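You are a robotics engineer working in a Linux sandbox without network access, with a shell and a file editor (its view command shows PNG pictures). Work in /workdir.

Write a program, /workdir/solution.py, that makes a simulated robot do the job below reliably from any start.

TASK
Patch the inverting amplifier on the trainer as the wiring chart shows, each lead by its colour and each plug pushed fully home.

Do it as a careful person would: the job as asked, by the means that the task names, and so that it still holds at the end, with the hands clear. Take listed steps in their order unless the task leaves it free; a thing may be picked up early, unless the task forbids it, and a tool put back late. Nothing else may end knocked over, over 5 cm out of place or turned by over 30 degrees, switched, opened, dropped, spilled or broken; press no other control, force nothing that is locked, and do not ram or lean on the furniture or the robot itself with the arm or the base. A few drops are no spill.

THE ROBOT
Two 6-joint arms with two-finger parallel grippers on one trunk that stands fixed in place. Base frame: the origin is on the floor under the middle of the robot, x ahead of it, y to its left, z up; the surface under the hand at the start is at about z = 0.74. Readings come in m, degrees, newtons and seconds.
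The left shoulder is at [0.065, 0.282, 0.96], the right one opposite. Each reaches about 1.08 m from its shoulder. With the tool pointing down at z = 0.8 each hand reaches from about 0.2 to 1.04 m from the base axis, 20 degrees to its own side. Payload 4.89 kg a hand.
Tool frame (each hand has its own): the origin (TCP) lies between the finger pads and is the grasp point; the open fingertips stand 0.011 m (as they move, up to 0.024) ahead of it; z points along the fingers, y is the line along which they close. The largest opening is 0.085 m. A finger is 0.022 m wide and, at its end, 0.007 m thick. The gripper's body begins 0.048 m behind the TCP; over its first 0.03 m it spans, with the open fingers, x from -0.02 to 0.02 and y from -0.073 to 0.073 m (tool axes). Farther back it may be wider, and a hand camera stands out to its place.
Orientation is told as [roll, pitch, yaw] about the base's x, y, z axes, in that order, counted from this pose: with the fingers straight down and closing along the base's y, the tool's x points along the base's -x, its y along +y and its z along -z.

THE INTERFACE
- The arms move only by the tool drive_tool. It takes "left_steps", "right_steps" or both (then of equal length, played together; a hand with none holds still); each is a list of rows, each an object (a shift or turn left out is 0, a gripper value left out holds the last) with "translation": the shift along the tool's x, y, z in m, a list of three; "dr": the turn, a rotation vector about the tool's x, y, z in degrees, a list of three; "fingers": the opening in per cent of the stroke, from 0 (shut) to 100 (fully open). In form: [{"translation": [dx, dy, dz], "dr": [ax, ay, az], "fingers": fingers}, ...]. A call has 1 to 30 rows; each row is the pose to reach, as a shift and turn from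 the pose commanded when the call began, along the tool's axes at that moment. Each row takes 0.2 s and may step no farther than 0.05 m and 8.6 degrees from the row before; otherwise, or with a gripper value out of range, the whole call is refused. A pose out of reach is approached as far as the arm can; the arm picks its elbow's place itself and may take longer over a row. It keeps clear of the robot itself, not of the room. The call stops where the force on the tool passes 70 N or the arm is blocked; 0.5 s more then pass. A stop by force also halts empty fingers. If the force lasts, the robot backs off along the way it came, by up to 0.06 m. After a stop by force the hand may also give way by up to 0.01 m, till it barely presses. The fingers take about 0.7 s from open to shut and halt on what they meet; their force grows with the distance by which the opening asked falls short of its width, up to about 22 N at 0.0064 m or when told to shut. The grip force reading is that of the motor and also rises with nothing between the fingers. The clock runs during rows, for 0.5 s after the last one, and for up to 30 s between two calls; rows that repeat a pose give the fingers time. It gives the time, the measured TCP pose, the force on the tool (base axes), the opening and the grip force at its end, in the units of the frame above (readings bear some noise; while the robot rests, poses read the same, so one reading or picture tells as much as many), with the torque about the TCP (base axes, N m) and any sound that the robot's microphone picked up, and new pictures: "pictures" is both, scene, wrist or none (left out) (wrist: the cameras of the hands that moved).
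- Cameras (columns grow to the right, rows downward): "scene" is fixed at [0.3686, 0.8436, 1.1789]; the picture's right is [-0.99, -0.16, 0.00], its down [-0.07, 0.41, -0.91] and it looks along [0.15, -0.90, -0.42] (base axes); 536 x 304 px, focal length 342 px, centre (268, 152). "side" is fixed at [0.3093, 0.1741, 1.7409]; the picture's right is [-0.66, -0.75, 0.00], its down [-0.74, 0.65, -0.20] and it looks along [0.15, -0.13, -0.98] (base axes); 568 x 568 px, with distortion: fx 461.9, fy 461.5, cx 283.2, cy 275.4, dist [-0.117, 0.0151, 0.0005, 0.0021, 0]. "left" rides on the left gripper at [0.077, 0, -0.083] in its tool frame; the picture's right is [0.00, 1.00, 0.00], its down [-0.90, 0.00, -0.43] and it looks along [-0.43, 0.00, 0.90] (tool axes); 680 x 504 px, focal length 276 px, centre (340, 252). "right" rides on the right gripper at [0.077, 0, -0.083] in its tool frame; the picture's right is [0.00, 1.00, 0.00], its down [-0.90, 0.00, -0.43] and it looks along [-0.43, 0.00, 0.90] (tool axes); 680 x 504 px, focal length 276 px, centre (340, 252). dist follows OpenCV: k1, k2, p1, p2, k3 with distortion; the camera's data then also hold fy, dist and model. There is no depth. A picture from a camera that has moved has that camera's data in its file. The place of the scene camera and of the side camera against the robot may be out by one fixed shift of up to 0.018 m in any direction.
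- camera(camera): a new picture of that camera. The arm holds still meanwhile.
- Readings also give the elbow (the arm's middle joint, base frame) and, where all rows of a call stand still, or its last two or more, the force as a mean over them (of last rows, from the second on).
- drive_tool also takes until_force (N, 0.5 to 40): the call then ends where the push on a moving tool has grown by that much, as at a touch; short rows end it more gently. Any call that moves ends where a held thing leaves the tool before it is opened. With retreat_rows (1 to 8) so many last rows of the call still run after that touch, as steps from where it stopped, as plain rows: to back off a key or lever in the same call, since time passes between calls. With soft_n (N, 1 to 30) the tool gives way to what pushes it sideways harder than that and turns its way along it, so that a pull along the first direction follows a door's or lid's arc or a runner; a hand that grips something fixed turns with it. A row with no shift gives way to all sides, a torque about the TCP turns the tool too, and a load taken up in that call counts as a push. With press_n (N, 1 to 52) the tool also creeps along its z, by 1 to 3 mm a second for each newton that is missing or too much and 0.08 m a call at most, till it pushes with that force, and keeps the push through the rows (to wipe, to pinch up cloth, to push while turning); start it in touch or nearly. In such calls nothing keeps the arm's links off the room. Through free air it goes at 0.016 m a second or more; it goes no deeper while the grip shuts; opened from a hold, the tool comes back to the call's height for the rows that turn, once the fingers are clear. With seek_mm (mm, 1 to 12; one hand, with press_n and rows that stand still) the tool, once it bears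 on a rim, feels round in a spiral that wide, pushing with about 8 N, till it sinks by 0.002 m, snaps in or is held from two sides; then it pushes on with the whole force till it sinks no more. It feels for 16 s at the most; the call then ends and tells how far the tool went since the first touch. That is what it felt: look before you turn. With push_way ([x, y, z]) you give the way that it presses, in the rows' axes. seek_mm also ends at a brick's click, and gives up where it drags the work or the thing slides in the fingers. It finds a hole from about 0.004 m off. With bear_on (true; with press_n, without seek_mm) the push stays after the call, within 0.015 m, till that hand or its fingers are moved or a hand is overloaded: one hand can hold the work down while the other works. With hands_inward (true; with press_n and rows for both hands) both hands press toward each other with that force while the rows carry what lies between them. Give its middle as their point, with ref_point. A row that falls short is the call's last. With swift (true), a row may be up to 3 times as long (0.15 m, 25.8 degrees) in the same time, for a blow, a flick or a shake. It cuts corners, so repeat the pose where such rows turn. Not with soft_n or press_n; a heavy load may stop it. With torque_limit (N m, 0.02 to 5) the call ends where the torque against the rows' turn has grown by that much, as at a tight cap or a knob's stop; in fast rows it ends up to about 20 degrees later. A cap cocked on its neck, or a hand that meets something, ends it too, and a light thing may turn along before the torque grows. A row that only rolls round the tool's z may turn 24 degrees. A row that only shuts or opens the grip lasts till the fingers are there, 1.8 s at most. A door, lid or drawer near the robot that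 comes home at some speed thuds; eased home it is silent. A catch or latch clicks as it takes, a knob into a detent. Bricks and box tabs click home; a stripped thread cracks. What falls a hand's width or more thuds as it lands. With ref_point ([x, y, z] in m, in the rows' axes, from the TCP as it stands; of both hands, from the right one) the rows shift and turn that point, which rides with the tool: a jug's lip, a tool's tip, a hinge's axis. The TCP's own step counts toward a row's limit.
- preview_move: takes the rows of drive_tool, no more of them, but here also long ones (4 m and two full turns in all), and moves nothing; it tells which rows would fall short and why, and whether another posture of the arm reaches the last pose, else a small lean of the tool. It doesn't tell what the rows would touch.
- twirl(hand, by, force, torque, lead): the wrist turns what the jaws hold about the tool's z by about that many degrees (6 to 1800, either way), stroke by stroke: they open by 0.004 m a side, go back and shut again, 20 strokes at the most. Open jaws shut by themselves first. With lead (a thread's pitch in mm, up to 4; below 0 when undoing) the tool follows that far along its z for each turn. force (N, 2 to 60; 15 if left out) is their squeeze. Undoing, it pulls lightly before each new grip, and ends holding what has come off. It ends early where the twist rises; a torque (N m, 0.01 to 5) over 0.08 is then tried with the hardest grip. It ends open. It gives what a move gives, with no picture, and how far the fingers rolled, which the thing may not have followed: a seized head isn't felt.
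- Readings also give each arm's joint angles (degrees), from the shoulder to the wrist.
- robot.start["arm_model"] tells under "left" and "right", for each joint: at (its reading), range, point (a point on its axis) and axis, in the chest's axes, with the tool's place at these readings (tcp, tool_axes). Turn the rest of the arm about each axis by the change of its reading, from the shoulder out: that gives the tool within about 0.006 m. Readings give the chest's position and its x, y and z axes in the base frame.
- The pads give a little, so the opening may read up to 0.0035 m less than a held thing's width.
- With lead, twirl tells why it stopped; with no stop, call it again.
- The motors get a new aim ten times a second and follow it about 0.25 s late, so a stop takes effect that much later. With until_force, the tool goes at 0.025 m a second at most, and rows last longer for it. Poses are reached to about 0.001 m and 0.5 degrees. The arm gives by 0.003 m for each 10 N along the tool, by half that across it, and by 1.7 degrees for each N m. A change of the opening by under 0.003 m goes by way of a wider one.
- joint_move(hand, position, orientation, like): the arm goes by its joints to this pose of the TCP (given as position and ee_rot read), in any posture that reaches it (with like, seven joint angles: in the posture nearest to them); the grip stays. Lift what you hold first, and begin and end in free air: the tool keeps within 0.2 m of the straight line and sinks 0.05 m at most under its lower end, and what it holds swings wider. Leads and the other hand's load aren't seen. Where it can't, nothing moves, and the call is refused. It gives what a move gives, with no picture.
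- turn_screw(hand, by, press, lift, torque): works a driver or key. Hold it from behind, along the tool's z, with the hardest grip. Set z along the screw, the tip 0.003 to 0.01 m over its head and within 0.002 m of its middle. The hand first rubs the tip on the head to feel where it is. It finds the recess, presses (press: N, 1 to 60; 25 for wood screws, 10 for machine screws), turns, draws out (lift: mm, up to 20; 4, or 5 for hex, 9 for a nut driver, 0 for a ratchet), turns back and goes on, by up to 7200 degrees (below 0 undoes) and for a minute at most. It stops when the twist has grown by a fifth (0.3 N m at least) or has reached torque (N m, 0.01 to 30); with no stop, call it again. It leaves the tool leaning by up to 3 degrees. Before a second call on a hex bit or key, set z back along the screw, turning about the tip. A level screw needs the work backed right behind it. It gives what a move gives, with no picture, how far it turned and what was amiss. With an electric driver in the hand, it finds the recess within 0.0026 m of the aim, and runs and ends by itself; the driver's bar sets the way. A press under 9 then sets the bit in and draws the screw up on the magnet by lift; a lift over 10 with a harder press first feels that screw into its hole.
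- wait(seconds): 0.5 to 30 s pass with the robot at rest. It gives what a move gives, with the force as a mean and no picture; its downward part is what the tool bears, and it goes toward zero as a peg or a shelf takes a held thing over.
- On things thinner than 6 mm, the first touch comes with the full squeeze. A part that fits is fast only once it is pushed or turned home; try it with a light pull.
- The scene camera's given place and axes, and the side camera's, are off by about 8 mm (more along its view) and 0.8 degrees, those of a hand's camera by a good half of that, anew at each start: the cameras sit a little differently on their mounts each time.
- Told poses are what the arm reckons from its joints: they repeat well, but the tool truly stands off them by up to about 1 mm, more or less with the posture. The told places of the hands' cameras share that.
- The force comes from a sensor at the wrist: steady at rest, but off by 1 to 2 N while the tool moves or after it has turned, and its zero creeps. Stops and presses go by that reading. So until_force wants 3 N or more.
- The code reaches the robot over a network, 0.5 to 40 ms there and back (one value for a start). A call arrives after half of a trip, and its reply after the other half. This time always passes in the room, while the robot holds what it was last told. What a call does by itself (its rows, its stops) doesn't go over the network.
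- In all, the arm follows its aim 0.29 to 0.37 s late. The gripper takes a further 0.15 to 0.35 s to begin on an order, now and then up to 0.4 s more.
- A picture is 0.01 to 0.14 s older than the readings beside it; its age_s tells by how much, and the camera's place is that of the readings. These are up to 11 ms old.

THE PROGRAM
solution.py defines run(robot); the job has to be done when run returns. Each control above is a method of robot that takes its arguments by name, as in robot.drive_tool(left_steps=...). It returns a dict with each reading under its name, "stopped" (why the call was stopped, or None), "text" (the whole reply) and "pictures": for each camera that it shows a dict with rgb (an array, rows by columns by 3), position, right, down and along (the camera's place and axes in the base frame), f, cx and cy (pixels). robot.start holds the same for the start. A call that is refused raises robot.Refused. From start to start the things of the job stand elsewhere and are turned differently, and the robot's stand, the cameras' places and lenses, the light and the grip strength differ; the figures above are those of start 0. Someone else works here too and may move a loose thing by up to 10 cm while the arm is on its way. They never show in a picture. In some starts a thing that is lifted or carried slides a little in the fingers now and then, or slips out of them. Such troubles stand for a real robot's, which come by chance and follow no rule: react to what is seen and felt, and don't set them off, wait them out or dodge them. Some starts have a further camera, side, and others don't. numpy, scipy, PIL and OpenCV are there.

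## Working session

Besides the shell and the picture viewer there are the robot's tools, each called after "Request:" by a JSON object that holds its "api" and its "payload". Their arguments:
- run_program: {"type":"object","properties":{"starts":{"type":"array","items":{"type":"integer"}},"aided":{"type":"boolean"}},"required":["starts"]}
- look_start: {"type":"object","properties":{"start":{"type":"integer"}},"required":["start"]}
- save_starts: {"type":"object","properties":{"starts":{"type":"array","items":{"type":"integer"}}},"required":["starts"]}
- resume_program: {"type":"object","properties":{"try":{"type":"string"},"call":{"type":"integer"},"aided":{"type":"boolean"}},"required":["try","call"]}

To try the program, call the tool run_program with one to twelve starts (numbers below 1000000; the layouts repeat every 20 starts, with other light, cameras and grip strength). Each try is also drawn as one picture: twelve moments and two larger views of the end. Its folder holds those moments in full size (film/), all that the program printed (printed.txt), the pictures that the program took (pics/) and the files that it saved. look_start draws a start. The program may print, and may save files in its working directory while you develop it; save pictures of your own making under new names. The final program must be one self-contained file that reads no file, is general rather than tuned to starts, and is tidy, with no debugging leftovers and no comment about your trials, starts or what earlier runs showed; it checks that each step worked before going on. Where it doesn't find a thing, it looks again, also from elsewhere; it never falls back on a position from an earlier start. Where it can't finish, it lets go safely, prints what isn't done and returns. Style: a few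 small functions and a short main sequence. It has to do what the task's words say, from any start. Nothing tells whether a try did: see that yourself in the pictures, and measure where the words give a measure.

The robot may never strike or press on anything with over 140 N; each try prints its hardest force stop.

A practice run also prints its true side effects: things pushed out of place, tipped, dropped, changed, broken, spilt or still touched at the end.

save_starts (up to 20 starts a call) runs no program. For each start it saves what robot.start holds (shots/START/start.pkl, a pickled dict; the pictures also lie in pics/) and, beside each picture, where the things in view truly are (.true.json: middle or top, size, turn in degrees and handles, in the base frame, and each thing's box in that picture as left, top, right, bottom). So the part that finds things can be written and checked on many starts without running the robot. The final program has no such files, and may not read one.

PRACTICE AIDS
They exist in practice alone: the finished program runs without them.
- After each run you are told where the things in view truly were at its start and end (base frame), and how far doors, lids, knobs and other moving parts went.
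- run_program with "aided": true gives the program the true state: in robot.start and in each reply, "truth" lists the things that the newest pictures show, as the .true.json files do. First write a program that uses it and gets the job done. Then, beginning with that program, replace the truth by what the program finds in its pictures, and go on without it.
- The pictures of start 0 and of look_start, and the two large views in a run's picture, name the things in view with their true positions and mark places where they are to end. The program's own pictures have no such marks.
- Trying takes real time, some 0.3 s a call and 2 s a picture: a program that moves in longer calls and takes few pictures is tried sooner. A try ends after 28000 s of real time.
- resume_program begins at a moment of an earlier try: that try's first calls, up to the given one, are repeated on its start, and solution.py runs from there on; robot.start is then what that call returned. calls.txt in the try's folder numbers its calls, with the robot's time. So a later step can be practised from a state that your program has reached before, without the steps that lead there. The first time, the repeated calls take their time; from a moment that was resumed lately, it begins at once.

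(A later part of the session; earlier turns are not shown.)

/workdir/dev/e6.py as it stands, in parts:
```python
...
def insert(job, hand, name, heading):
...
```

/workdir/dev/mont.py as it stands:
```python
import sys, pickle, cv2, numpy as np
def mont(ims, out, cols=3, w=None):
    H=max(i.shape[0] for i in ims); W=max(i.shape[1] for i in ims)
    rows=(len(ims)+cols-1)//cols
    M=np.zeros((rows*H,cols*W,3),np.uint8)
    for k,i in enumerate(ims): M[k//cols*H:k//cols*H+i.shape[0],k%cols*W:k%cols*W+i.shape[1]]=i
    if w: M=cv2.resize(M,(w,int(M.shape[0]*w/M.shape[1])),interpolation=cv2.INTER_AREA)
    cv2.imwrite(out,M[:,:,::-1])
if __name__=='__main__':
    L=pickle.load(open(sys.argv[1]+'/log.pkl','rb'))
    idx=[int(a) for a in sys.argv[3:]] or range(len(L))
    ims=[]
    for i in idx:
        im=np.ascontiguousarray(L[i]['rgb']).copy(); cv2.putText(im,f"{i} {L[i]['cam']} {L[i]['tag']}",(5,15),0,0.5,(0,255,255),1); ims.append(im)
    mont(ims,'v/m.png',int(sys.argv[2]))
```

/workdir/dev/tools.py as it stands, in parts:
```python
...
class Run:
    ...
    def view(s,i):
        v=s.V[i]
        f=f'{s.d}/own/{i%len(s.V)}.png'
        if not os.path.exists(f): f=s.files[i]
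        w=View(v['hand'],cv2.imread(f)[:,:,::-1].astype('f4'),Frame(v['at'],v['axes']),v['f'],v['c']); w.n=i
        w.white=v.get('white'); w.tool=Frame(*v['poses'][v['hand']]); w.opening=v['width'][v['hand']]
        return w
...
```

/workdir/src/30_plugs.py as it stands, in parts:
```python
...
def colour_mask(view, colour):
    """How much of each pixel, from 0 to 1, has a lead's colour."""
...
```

View /workdir/runs/008_start20/film.png

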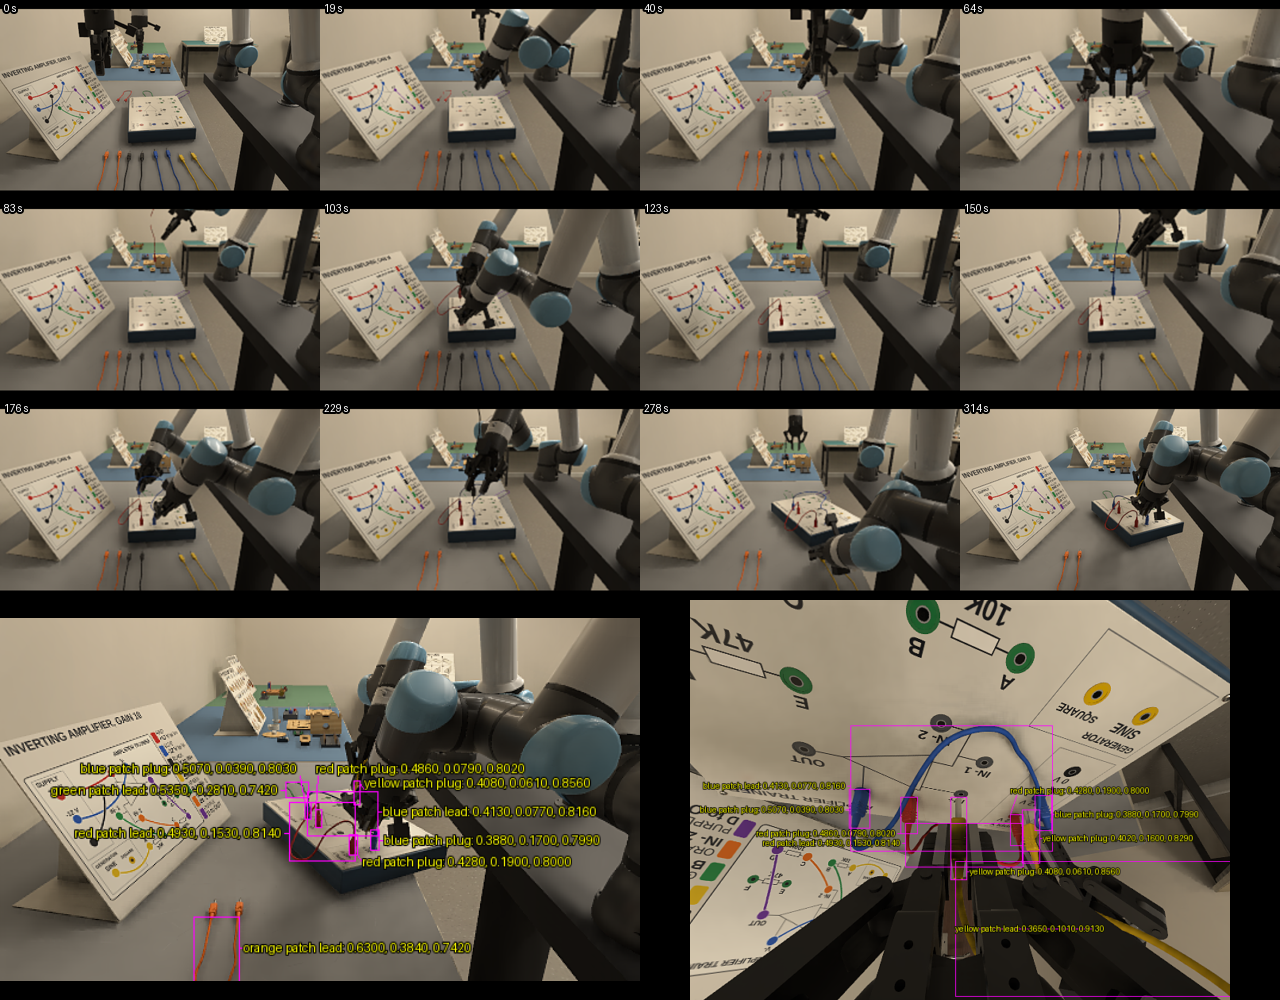

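```bash
cd /workdir; sed -n '/hang_out/,$p' runs/008_start20/log.txt | cut -c1-260 | head -150
```

```text
[46] > hang_out [., right]
[47]   drive t70 r [0.4697, -0.2369, 1.1393] F[-0.2, 0.0, -0.3] w0.0108   
[48]   drive t76 r [0.4704, -0.2371, 1.2408] F[-23.9, 3.9, -3.8] w0.0113   
[48] < hang_out [ 0.4975 -0.1901  0.9424] cpu0.0
[48] > take_hanging [., left, red, [ 0.4975 -0.1901  0.9424]]
[49]   drive t80 l [0.4467, -0.1764, 1.073] F[-0.2, -0.6, 0.1] w0.0239   
[51]   pic 21 left
[52]   drive t85 l [0.4799, -0.1417, 1.0719] F[-0.2, 0.0, -1.4] w0.0239   
[53]   pic 22 left
[53] > find_plugs [[V21, V22], red, [ 0.4975 -0.1901  0.9424], [0.06 0.06 0.05], False]
[53] < find_plugs [P([ 0.4995 -0.1919  0.9565] [-0.011 -0.024 -1.   ] d0.07)] cpu0.2
[54]   drive t87 l [0.4638, -0.149, 0.9735] F[0.2, 0.0, -0.4] w0.0453   
[55]   drive t88 l [0.4896, -0.1796, 0.9751] F[-0.2, 0.2, -1.0] w0.0453   
[56]   pic 23 left
[56] > close_on [., left, P([ 0.4995 -0.1919  0.9565] [-0.011 -0.024 -1.   ] d0.07)]
[57]   drive t90 l [0.4896, -0.1796, 0.9749] F[-0.2, 0.5, -1.1] w0.0099   
[58]   pic 24 left
[58] < close_on P([-0.002   0.      0.0242] [0.578 0.    0.816] d0.00) cpu0.0
[58] < take_hanging None cpu0.4
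[58] > plan_sockets [., red]
[58] 0.026124218736888544 0.025910488721762066
[58] < plan_sockets {left: [+12 V, -50], right: [V+, 50]} cpu0.0
[59]   drive t95 l [0.5411, 0.1867, 0.8779] F[0.0, -0.3, -0.9] w0.0099 | r [0.5482, 0.0363, 0.877] F[-22.9, 4.2, -3.1] w0.0108   
[59] > insert [., left, +12 V, -50]
[60]   drive t96 l [0.5411, 0.1864, 0.8575] F[0.2, -0.4, -0.8] w0.0099   
[61]   pic 25 left
[62]   pic 26 right
[62] refit [-0.1255  0.1154  0.1417]
[63]   drive t98 l [0.5401, 0.1863, 0.8399] F[-0.3, 0.1, -0.9] w0.0099   
[64]   pic 27 left
[65]   drive t103 l [0.5403, 0.1869, 0.8207] F[0.3, -0.9, 0.8] w0.0099 {'press_n': 24, 'seek_mm': 5, 'push_way': [0.5776359622307512, -2.7755575615628914e-17, 0.8162944904492215]} stopped in row 2 (left hand): it sank and bears again, or is held from two sides
[65] tip [  0.0764  -1.2111 -16.2205]
[66]   drive t105 l [0.5403, 0.1869, 0.8206] F[-0.2, -0.2, -0.9] w0.0239   
[67]   drive t106 l [0.525, 0.206, 0.8522] F[0.0, -0.4, -1.1] w0.0239   
[68]   pic 28 left
[69]   drive t108 l [0.487, 0.2529, 0.9311] F[0.1, -0.1, -1.2] w0.0239   
[69] < insert None cpu0.2
[69] > insert [., right, V+, 50]
[70]   drive t109 r [0.5497, 0.0344, 0.8573] F[-22.9, 4.3, -3.6] w0.0108   
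[71]   pic 29 right
[72]   pic 30 left
[72] refit [-0.1004  0.0168 -0.0755]
[73]   drive t110 r [0.5498, 0.0357, 0.8391] F[-23.1, 3.7, -3.8] w0.0108   
[74]   pic 31 right
[75]   drive t115 r [0.5492, 0.0344, 0.8201] F[-22.1, 4.9, -2.2] w0.0108 {'press_n': 24, 'seek_mm': 5, 'push_way': [0.5764323161697933, 0.0, 0.8171448983351284]} stopped in row 2 (right hand): it sank and bears again, or is held from two sides; the commanded p
[75] tip [  0.9658   1.4893 -15.9452]
[76]   drive t116 r [0.5492, 0.0344, 0.8201] F[-23.1, 4.1, -3.5] w0.0239   
[77]   drive t118 r [0.5334, 0.0151, 0.8514] F[-22.9, 3.9, -3.6] w0.0239   
[78]   pic 32 right
[79]   drive t120 r [0.4941, -0.0329, 0.9289] F[-22.9, 3.6, -4.4] w0.0239   
[79] < insert None cpu0.2
[80]   drive t123 l [0.4825, 0.0433, 1.0609] F[-0.2, 0.3, -0.4] w0.0239 | r [0.4604, -0.3166, 1.0617] F[-15.6, 2.9, -3.3] w0.0239   
[81]   pic 33 left
[81] > pick_up [., blue]
[82]   drive t127 l [0.493, 0.4082, 1.0034] F[-1.3, 0.8, 3.1] w0.0239 | r [0.4934, -0.3201, 1.0033] F[-0.3, 0.1, -1.9] w0.0239   
[83]   pic 34 left
[83] > find_plugs [[V34], blue, [0.4926 0.3236 0.7449], [0.35 0.2  0.  ], True]
[83] < find_plugs [P([0.503  0.2899 0.7449] [ 0.116 -0.993  0.   ] d0.04), P([0.4632 0.2853 0.7449] [ 0.11  -0.994  0.   ] d0.04)] cpu0.4
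[83] room [np.float64(0.035994492386797854), np.float64(0.035994492386797854)]
[84]   drive t129 l [0.4914, 0.3824, 0.8227] F[-1.3, 1.3, 3.7] w0.0239   
[85]   pic 35 left
[85] > find_plugs [[V35], blue, [0.503  0.2899 0.7449], [0.012 0.012 0.   ], True]
[85] < find_plugs [P([0.5028 0.2894 0.7449] [ 0.116 -0.993  0.   ] d0.03)] cpu0.2
[86]   drive t131 l [0.501, 0.3073, 0.7787] F[-1.8, 2.3, 3.7] w0.0239   
[87]   drive t132 l [0.5009, 0.3074, 0.7635] F[0.1, -0.6, -0.3] w0.0239 {'until_force': 6}  
[87] > close_on [., left, P([0.5028 0.2894 0.7449] [ 0.116 -0.993  0.   ] d0.03)]
[88]   drive t134 l [0.5007, 0.3074, 0.7635] F[-0.1, -0.1, -0.2] w0.0113   
[89]   pic 36 left
[89] < close_on P([-0.0048  0.      0.0255] [0.574 0.    0.819] d0.00) cpu0.0
[89] < pick_up left cpu0.7
[89] > hang_out [., left]
[90]   drive t139 l [0.471, 0.3236, 1.1403] F[-0.2, -0.2, -0.9] w0.0113   
[91]   drive t145 l [0.4708, 0.3241, 1.24] F[1.6, -2.6, -5.4] w0.0113   
[91] < hang_out [0.4975 0.2777 0.9419] cpu0.0
[91] > take_hanging [., right, blue, [0.4975 0.2777 0.9419]]
[92]   drive t150 r [0.4479, 0.2643, 1.0707] F[-17.0, 3.3, -4.4] w0.0239   
[94]   pic 37 right
[95]   drive t155 r [0.4798, 0.2295, 1.0711] F[-25.8, 4.4, -3.4] w0.0239   
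[96]   pic 38 right
[96] > find_plugs [[V37, V38], blue, [0.4975 0.2777 0.9419], [0.06 0.06 0.05], False]
[96] < find_plugs [P([0.5068 0.2863 0.9554] [ 0.008  0.044 -0.999] d0.06)] cpu0.5
[97]   drive t156 r [0.4713, 0.2425, 0.9708] F[-22.5, 4.3, -3.2] w0.0449   
[98]   drive t158 r [0.4973, 0.2739, 0.9732] F[-23.2, 4.1, -3.3] w0.0449   
[99]   pic 39 right
[99] > close_on [., right, P([0.5068 0.2863 0.9554] [ 0.008  0.044 -0.999] d0.06)]
[100]   drive t160 r [0.4973, 0.2739, 0.9732] F[-22.5, 4.0, -3.4] w0.0099   
[101]   pic 40 right
[101] < close_on P([-0.0017  0.      0.0236] [ 0.572 -0.     0.82 ] d0.00) cpu0.0
[101] < take_hanging None cpu0.6
[101] > plan_sockets [., blue]
[101] 0.025694352754855338 0.025947198745253214
[101] < plan_sockets {left: [-12 V, -50], right: [V-, 50]} cpu0.1
[102]   drive t164 l [0.4915, 0.1846, 0.8768] F[1.8, -2.6, -4.5] w0.0113 | r [0.5568, -0.0057, 0.8774] F[-22.9, 4.1, -3.7] w0.0099   
[102] > insert [., left, -12 V, -50]
[103]   drive t165 l [0.4933, 0.1844, 0.8572] F[1.9, -2.1, -4.5] w0.0113   
[104]   pic 41 left
[105]   pic 42 right
[105] refit [ 0.1708  0.1953 -0.0827]
[106]   drive t167 l [0.4946, 0.1844, 0.8392] F[1.8, -2.1, -4.5] w0.0113   
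[107]   pic 43 left
[108]   drive t173 l [0.4934, 0.1851, 0.8203] F[2.0, -3.4, -3.4] w0.0108 {'press_n': 24, 'seek_mm': 5, 'push_way': [0.5735724950764158, 0.0, 0.8191548039850677]} stopped in row 2 (left hand): it sank and bears again, or is held from two sides; the commanded po
[108] tip [  0.5645  -1.2593 -15.8495]
[109]   drive t174 l [0.4934, 0.1851, 0.8203] F[1.7, -2.5, -4.5] w0.0239   
[110]   drive t176 l [0.4784, 0.2045, 0.8517] F[2.2, -2.3, -4.7] w0.0239   
[111]   pic 44 left
[112]   drive t178 l [0.4384, 0.2501, 0.9313] F[1.9, -2.8, -4.6] w0.0239   
[112] < insert None cpu0.2
[112] > insert [., right, V-, 50]
[113]   drive t179 r [0.5567, -0.0062, 0.8579] F[-23.6, 4.2, -3.7] w0.0099   
[114]   pic 45 right
[115]   pic 46 left
[115] refit [-0.1433 -0.1208 -0.0126]
[116]   drive t180 r [0.5568, -0.0061, 0.8391] F[-22.7, 4.1, -3.7] w0.0099   
[117]   pic 47 right
[118]   drive t185 r [0.5556, -0.0076, 0.8214] F[-23.4, 4.5, -2.8] w0.0099 {'press_n': 24, 'seek_mm': 5, 'push_way': [0.5724275164153982, 0.0, 0.8199553271066043]} stopped in row 2 (right hand): it sank and bears again, or is held from two sides; the commanded
[118] tip [ -0.0891  -0.3426 -15.4357]
[119]   drive t187 r [0.5556, -0.0076, 0.8214] F[-23.0, 4.2, -3.6] w0.0239   
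[120]   drive t188 r [0.5405, -0.0256, 0.8527] F[-22.7, 4.2, -3.5] w0.0239   
[121]   pic 48 right
[122]   drive t190 r [0.5017, -0.0717, 0.9335] F[-22.9, 4.1, -4.0] w0.0239   
[122] < insert None cpu0.2
[123]   drive t193 l [0.4833, 0.0441, 1.0616] F[1.9, -2.0, -3.6] w0.0239 | r [0.4591, -0.3161, 1.0608] F[-14.6, 2.8, -3.2] w0.0239   
[124]   pic 49 left
[124] > pick_up [., black]
[125]   drive t196 l [0.4918, 0.4077, 1.0025] F[0.3, -1.9, -1.0] w0.0239 | r [0.4932, -0.3215, 1.0032] F[0.6, 0.5, -2.2] w0.0239   
[126]   pic 50 left
[126] > find_plugs [[V50], black, [0.4926 0.3236 0.7449], [0.35 0.2  0.  ], True]
[126] < find_plugs [P([0.5857 0.2996 0.7449] [ 0.009 -1.     0.   ] d0.07), P([0.5462 0.3    0.7449] [ 0.006 -1.     0.   ] d0.12), P([0.8212 0.3129 0.7449] [-0.989  0.149  0.   ] d0.26), P([0.3014 0.248  0.7449] [0.94  0.341 0.   ] d0.33)] cpu2.0
[126] room [np.float64(0.035994492386797854), np.float64(0.035994492386797854), -1.0, -1.0]
[127]   drive t200 l [0.5855, 0.393, 0.8222] F[0.3, -1.3, -0.3] w0.0239   
[128]   pic 51 left
[128] > find_plugs [[V51], black, [0.5857 0.2996 0.7449], [0.012 0.012 0.   ], True]
[128] < find_plugs [P([0.5873 0.3037 0.7449] [ 0.018 -1.     0.   ] d0.28)] cpu0.1
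[129]   drive t202 l [0.5875, 0.3215, 0.7791] F[-0.1, -0.3, 0.0] w0.0239   
[130]   drive t204 l [0.5864, 0.3216, 0.7645] F[0.0, 0.0, 0.3] w0.0239 {'until_force': 6}  
[130] > close_on [., left, P([0.5873 0.3037 0.7449] [ 0.018 -1.     0.   ] d0.28)]
[131]   drive t206 l [0.5864, 0.3217, 0.7647] F[-0.2, 0.2, 0.6] w0.0113   
[132]   pic 52 left
[132] < close_on P([-0.0058 -0.      0.0261] [0.575 0.    0.818] d0.00) cpu0.0
[132] < pick_up left cpu2.2
[132] > hang_out [., left]
[133]   drive t211 l [0.4695, 0.3255, 1.1391] F[-0.3, -0.2, -0.6] w0.0113   
[134]   drive t217 l [0.4705, 0.3238, 1.2407] F[1.8, -2.1, -5.0] w0.0108   
[134] < hang_out [0.498  0.2765 0.9426] cpu0.0
[134] > take_hanging [., right, black, [0.498  0.2765 0.9426]]
[135]   drive t221 r [0.4468, 0.2633, 1.0726] F[-17.8, 3.0, -4.1] w0.0239   
[137]   pic 53 right
[138]   drive t226 r [0.4805, 0.2285, 1.0721] F[-25.6, 4.4, -3.5] w0.0239   
[139]   pic 54 right
[139] > find_plugs [[V53, V54], black, [0.498  0.2765 0.9426], [0.06 0.06 0.05], False]
```

```bash
cd /workdir; sed -n '/^\[139\]/,$p' runs/008_start20/log.txt | cut -c1-330 | head -42; grep -m1 "commanded p" runs/008_start20/log.txt | cut -c150-; python dev/tools.py 008_start20 3 21 22 23 24 25 26 27 33 49
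```

```text
[139]   pic 54 right
[139] > find_plugs [[V53, V54], black, [0.498  0.2765 0.9426], [0.06 0.06 0.05], False]
[139] < find_plugs [P([0.5078 0.286  0.9505] [ 0.024  0.056 -0.998] d0.10)] cpu0.2
[140]   drive t228 r [0.4712, 0.2418, 0.9645] F[-22.2, 3.7, -3.4] w0.0449   
[141]   drive t229 r [0.4977, 0.2734, 0.9677] F[-23.1, 3.8, -3.9] w0.0449   
[142]   pic 55 right
[142] > close_on [., right, P([0.5078 0.286  0.9505] [ 0.024  0.056 -0.998] d0.10)]
[143]   drive t232 r [0.4977, 0.2734, 0.9678] F[-22.8, 3.6, -4.6] w0.0099   
[144]   pic 56 right
[144] < close_on P([-0.0019 -0.      0.0236] [ 0.572 -0.     0.82 ] d0.00) cpu0.0
[144] < take_hanging None cpu0.3
[144] > plan_sockets [., black]
[144] 0.02556895826441054 0.021804568481935148
[144] < plan_sockets {left: [0 V, -50], right: [IN+, 10]} cpu0.0
[145]   drive t235 l [0.4475, 0.1812, 0.8769] F[1.8, -2.5, -4.6] w0.0108 | r [0.5189, 0.0903, 0.8769] F[-16.6, 3.1, -4.0] w0.0099   
[145] > insert [., left, 0 V, -50]
[146]   drive t236 l [0.4484, 0.1809, 0.8571] F[1.4, -2.3, -4.4] w0.0108   
[147]   pic 57 left
[148]   pic 58 right
[148] refit [0.066  0.1998 0.0912]
[149]   drive t238 l [0.4489, 0.1814, 0.8394] F[3.3, -2.6, -3.3] w0.0108   
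[150]   pic 59 left
[151]   drive t249 l [0.4495, 0.1822, 0.8236] F[1.0, -3.3, -2.5] w0.0108 {'press_n': 24, 'seek_mm': 5, 'push_way': [0.5750052520432786, -2.7755575615628914e-17, 0.8181497174250232]} stopped in row 2 (left hand): it sank and bears again, or is held from two sides; the commanded pose is now the measured one {'the left tool went si
[151] tip [  1.2857  -2.3381 -12.1422]
[152]   drive t251 l [0.4495, 0.1821, 0.8236] F[1.7, -2.6, -4.2] w0.0239   
[153]   drive t252 l [0.4353, 0.2023, 0.8551] F[1.6, -2.2, -5.0] w0.0239   
[154]   pic 60 left
[155]   drive t254 l [0.398, 0.2517, 0.9337] F[2.0, -2.6, -5.0] w0.0239   
[155] < insert None cpu0.2
[155] > insert [., right, IN+, 10]
[156]   drive t255 r [0.5187, 0.0896, 0.8574] F[-16.4, 3.1, -4.2] w0.0099   
[157]   pic 61 right
[158]   pic 62 left
[158] refit [ 0.0724 -0.2575 -0.1518]
[159]   drive t256 r [0.5187, 0.0897, 0.8391] F[-16.5, 3.3, -4.2] w0.0099   
[160]   pic 63 right
[161]   drive t261 r [0.5176, 0.0897, 0.8203] F[-16.2, 2.7, -2.8] w0.0099 {'press_n': 24, 'seek_mm': 5, 'push_way': [0.5716848419368621, -6.938893903907228e-18, 0.8204733033436401]} stopped in row 2 (right hand): it sank and bears again, or is held from two sides; the commanded pose is now the measured one {'the right tool went 
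[161] tip [  0.8654  -0.0039 -16.2841]
[162]   drive t262 r [0.5176, 0.0896, 0.8204] F[-16.1, 3.2, -4.1] w0.0239   
[163]   drive t264 r [0.4942, 0.0858, 0.8517] F[-15.9, 2.9, -4.7] w0.0239   
[164]   pic 64 right
[165]   drive t266 r [0.4347, 0.0741, 0.9323] F[-16.2, 3.2, -6.6] w0.0239   {'heard': 'pop'}
8914e-17, 0.8162944904492215]} stopped in row 2 (left hand): it sank and bears again, or is held from two sides; the commanded pose is now the measured one {'the left tool went since the first touch': [-0.0003, 0.001, -0.0067], 'heard': 'snap', 'stopped in row 2 (left hand)': 'it sank and bears again, or is held from two sides; the commanded pose is now the measured one'}
```

View /workdir/v/m.png

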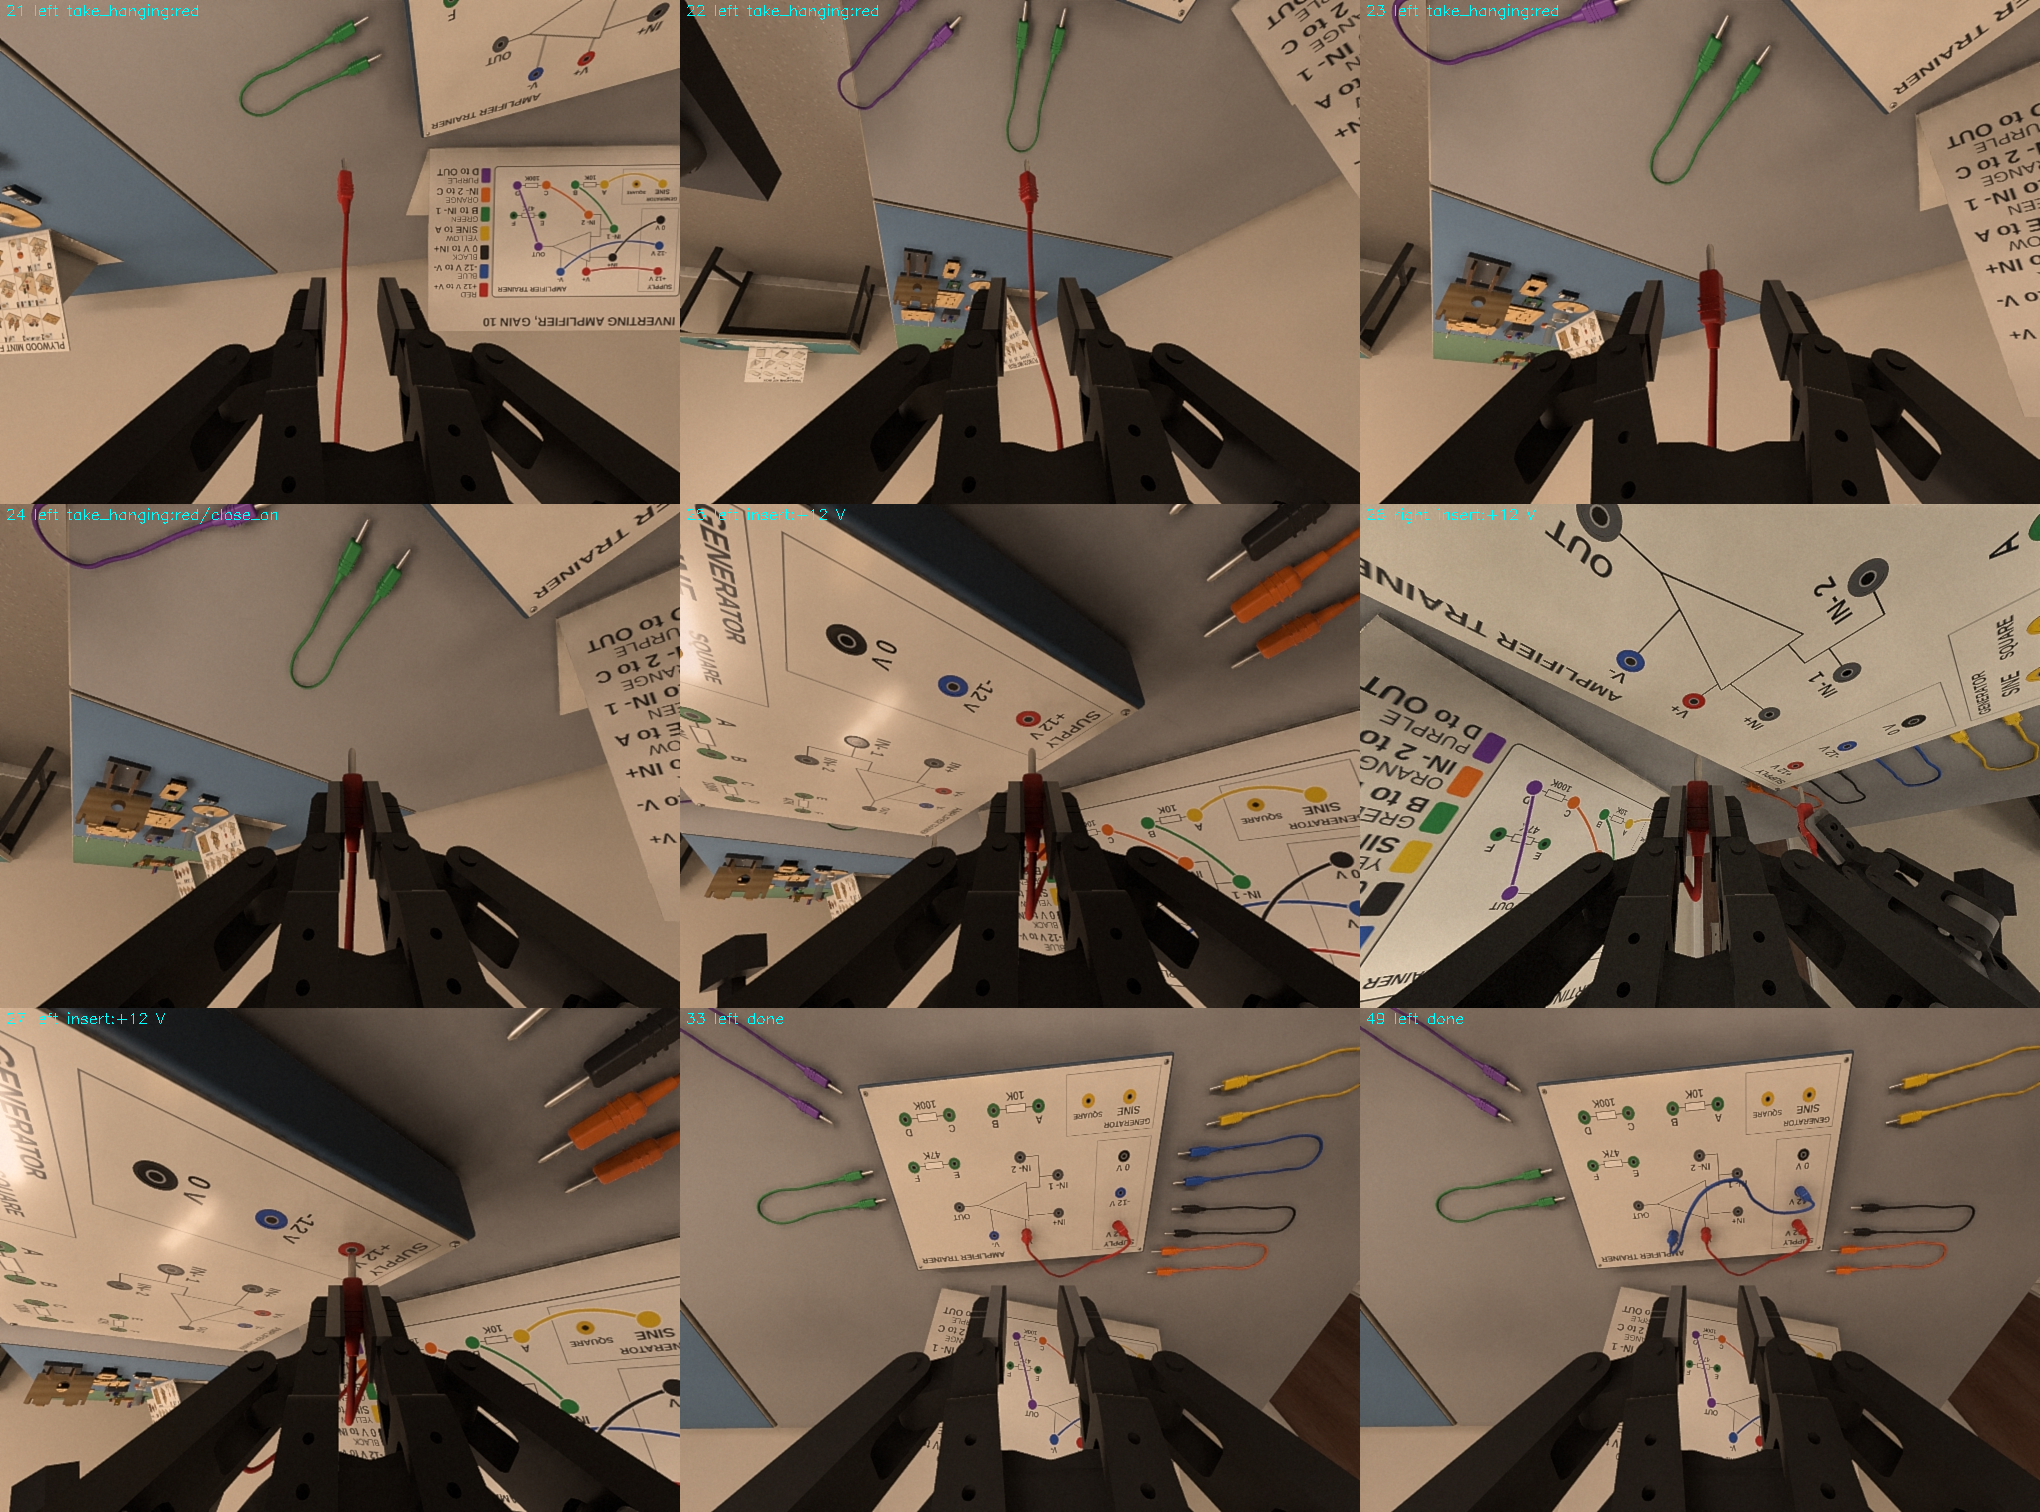

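```bash
cd /workdir; sed -n '/^\[151\]/p' runs/008_start20/log.txt | cut -c250-; sed -n '/^\[165\]/,$p' runs/008_start20/log.txt | cut -c1-250 | head -12;  python dev/tools.py 008_start20 3 51 52 58 59 60 62 64 65 66
```

```text
rom two sides; the commanded pose is now the measured one {'the left tool went since the first touch': [0.0006, 0.0007, -0.0095], 'heard': 'snap', 'stopped in row 2 (left hand)': 'it sank and bears again, or is held from two sides; the commanded pose is now the measured one'}

[165]   drive t266 r [0.4347, 0.0741, 0.9323] F[-16.2, 3.2, -6.6] w0.0239   {'heard': 'pop'}
[165] < insert None cpu0.2
[166]   drive t269 l [0.4832, 0.0436, 1.0612] F[1.7, -2.6, -3.5] w0.0239 | r [0.4608, -0.3158, 1.0577] F[-15.4, 2.6, -3.8] w0.0239   {'heard': 'pop'}
[167]   pic 65 left
[167] > pick_up [., yellow]
[168]   drive t273 l [0.4925, 0.4087, 1.0035] F[0.7, -2.3, -0.6] w0.0239 | r [0.4929, -0.3209, 1.0041] F[0.2, 0.4, -2.4] w0.0239   
[169]   pic 66 left
[169] > find_plugs [[V66], yellow, [0.4926 0.3236 0.7449], [0.35 0.2  0.  ], True]
[169] < find_plugs [P([0.3854 0.302  0.7449] [ 0.226 -0.974  0.   ] d0.08), P([0.4241 0.3116 0.7449] [ 0.227 -0.974  0.   ] d0.09), P([0.8347 0.1378 0.7449] [ 0.328 -0.945  0.   ] d0.32)] cpu0.9
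[169] room [-1.0, np.float64(0.035994492386797854), np.float64(-0.036000000000000004)]
[170]   drive t276 l [0.4026, 0.4024, 0.8228] F[0.2, -1.2, 0.0] w0.0239   
[171]   pic 67 left
```

View /workdir/v/m.png

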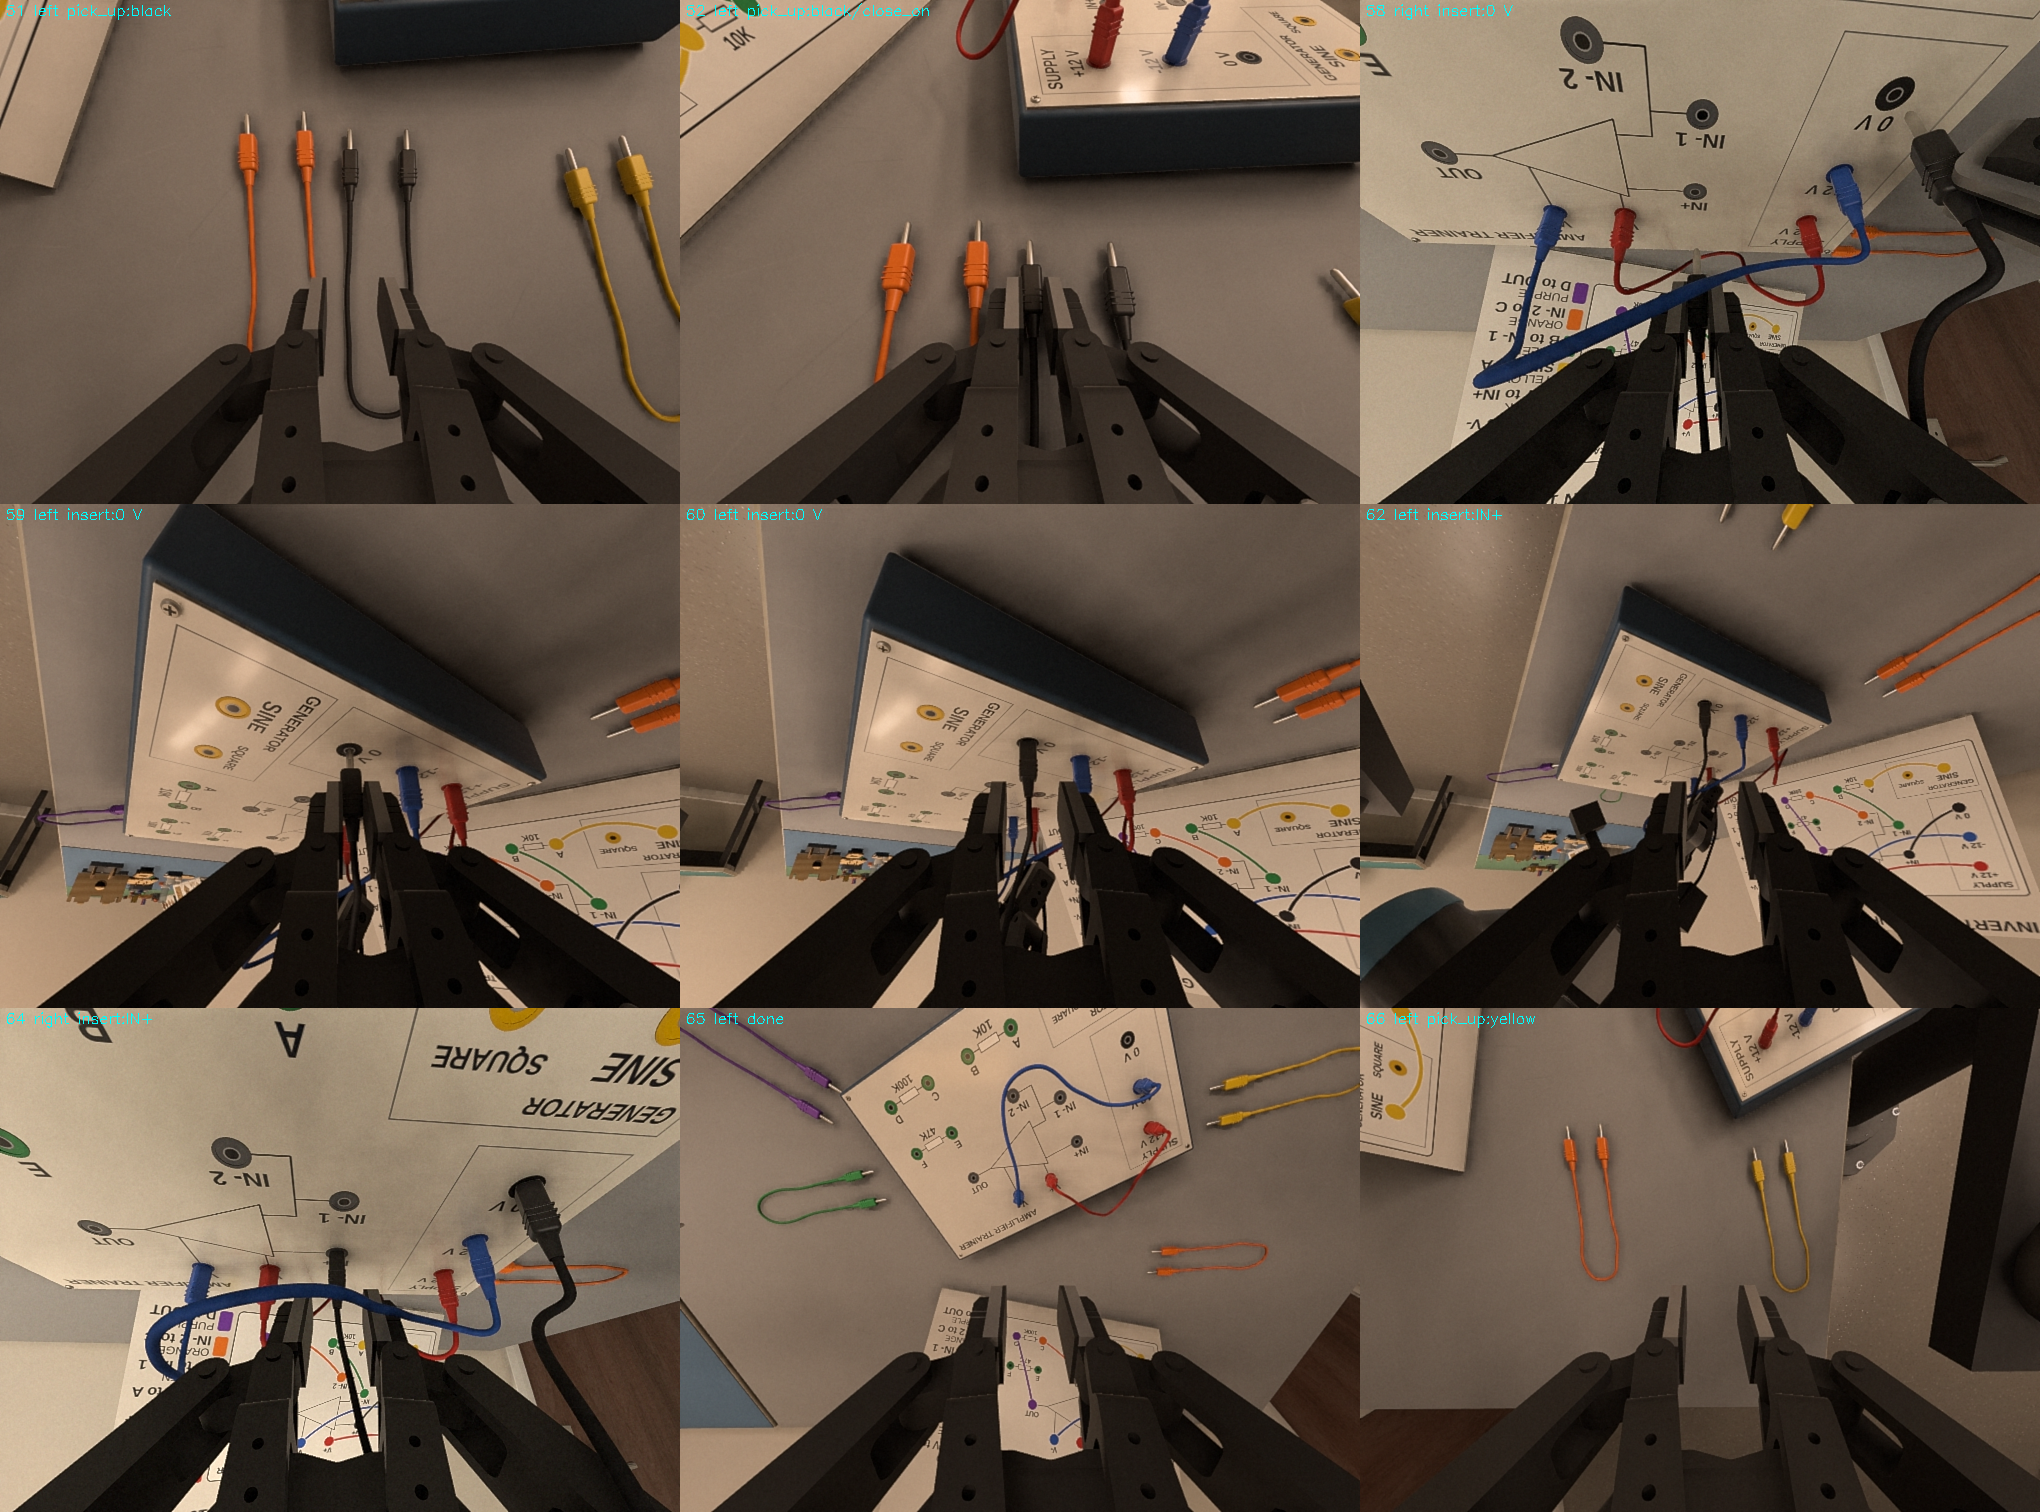

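```bash
cd /workdir; cat > /tmp/a.py <<'E'
import sys; sys.path.insert(0,'dev')
from tools import *
r=Run('008_start20')
ims=[]
for i in (50,51,53,52,58):
    v=r.view(i); v.rgb=np.float32(v.rgb/v.white)
    m=colour_mask(v,'black')
    ims+= [np.clip(v.rgb*1.3,0,255).astype('u1')[:340], np.dstack([m*255]*3).astype('u1')[:340]]
mont(ims,'v/m.png',2)
im=r.im(16); print([ (i,r.V[i]['tag']) for i in range(14,20)])
E
python /tmp/a.py
```

```text
[(14, 'calibrate'), (15, 'calibrate'), (16, 'calibrate'), (17, 'read_chart'), (18, 'pick_up:red'), (19, 'pick_up:red')]
```

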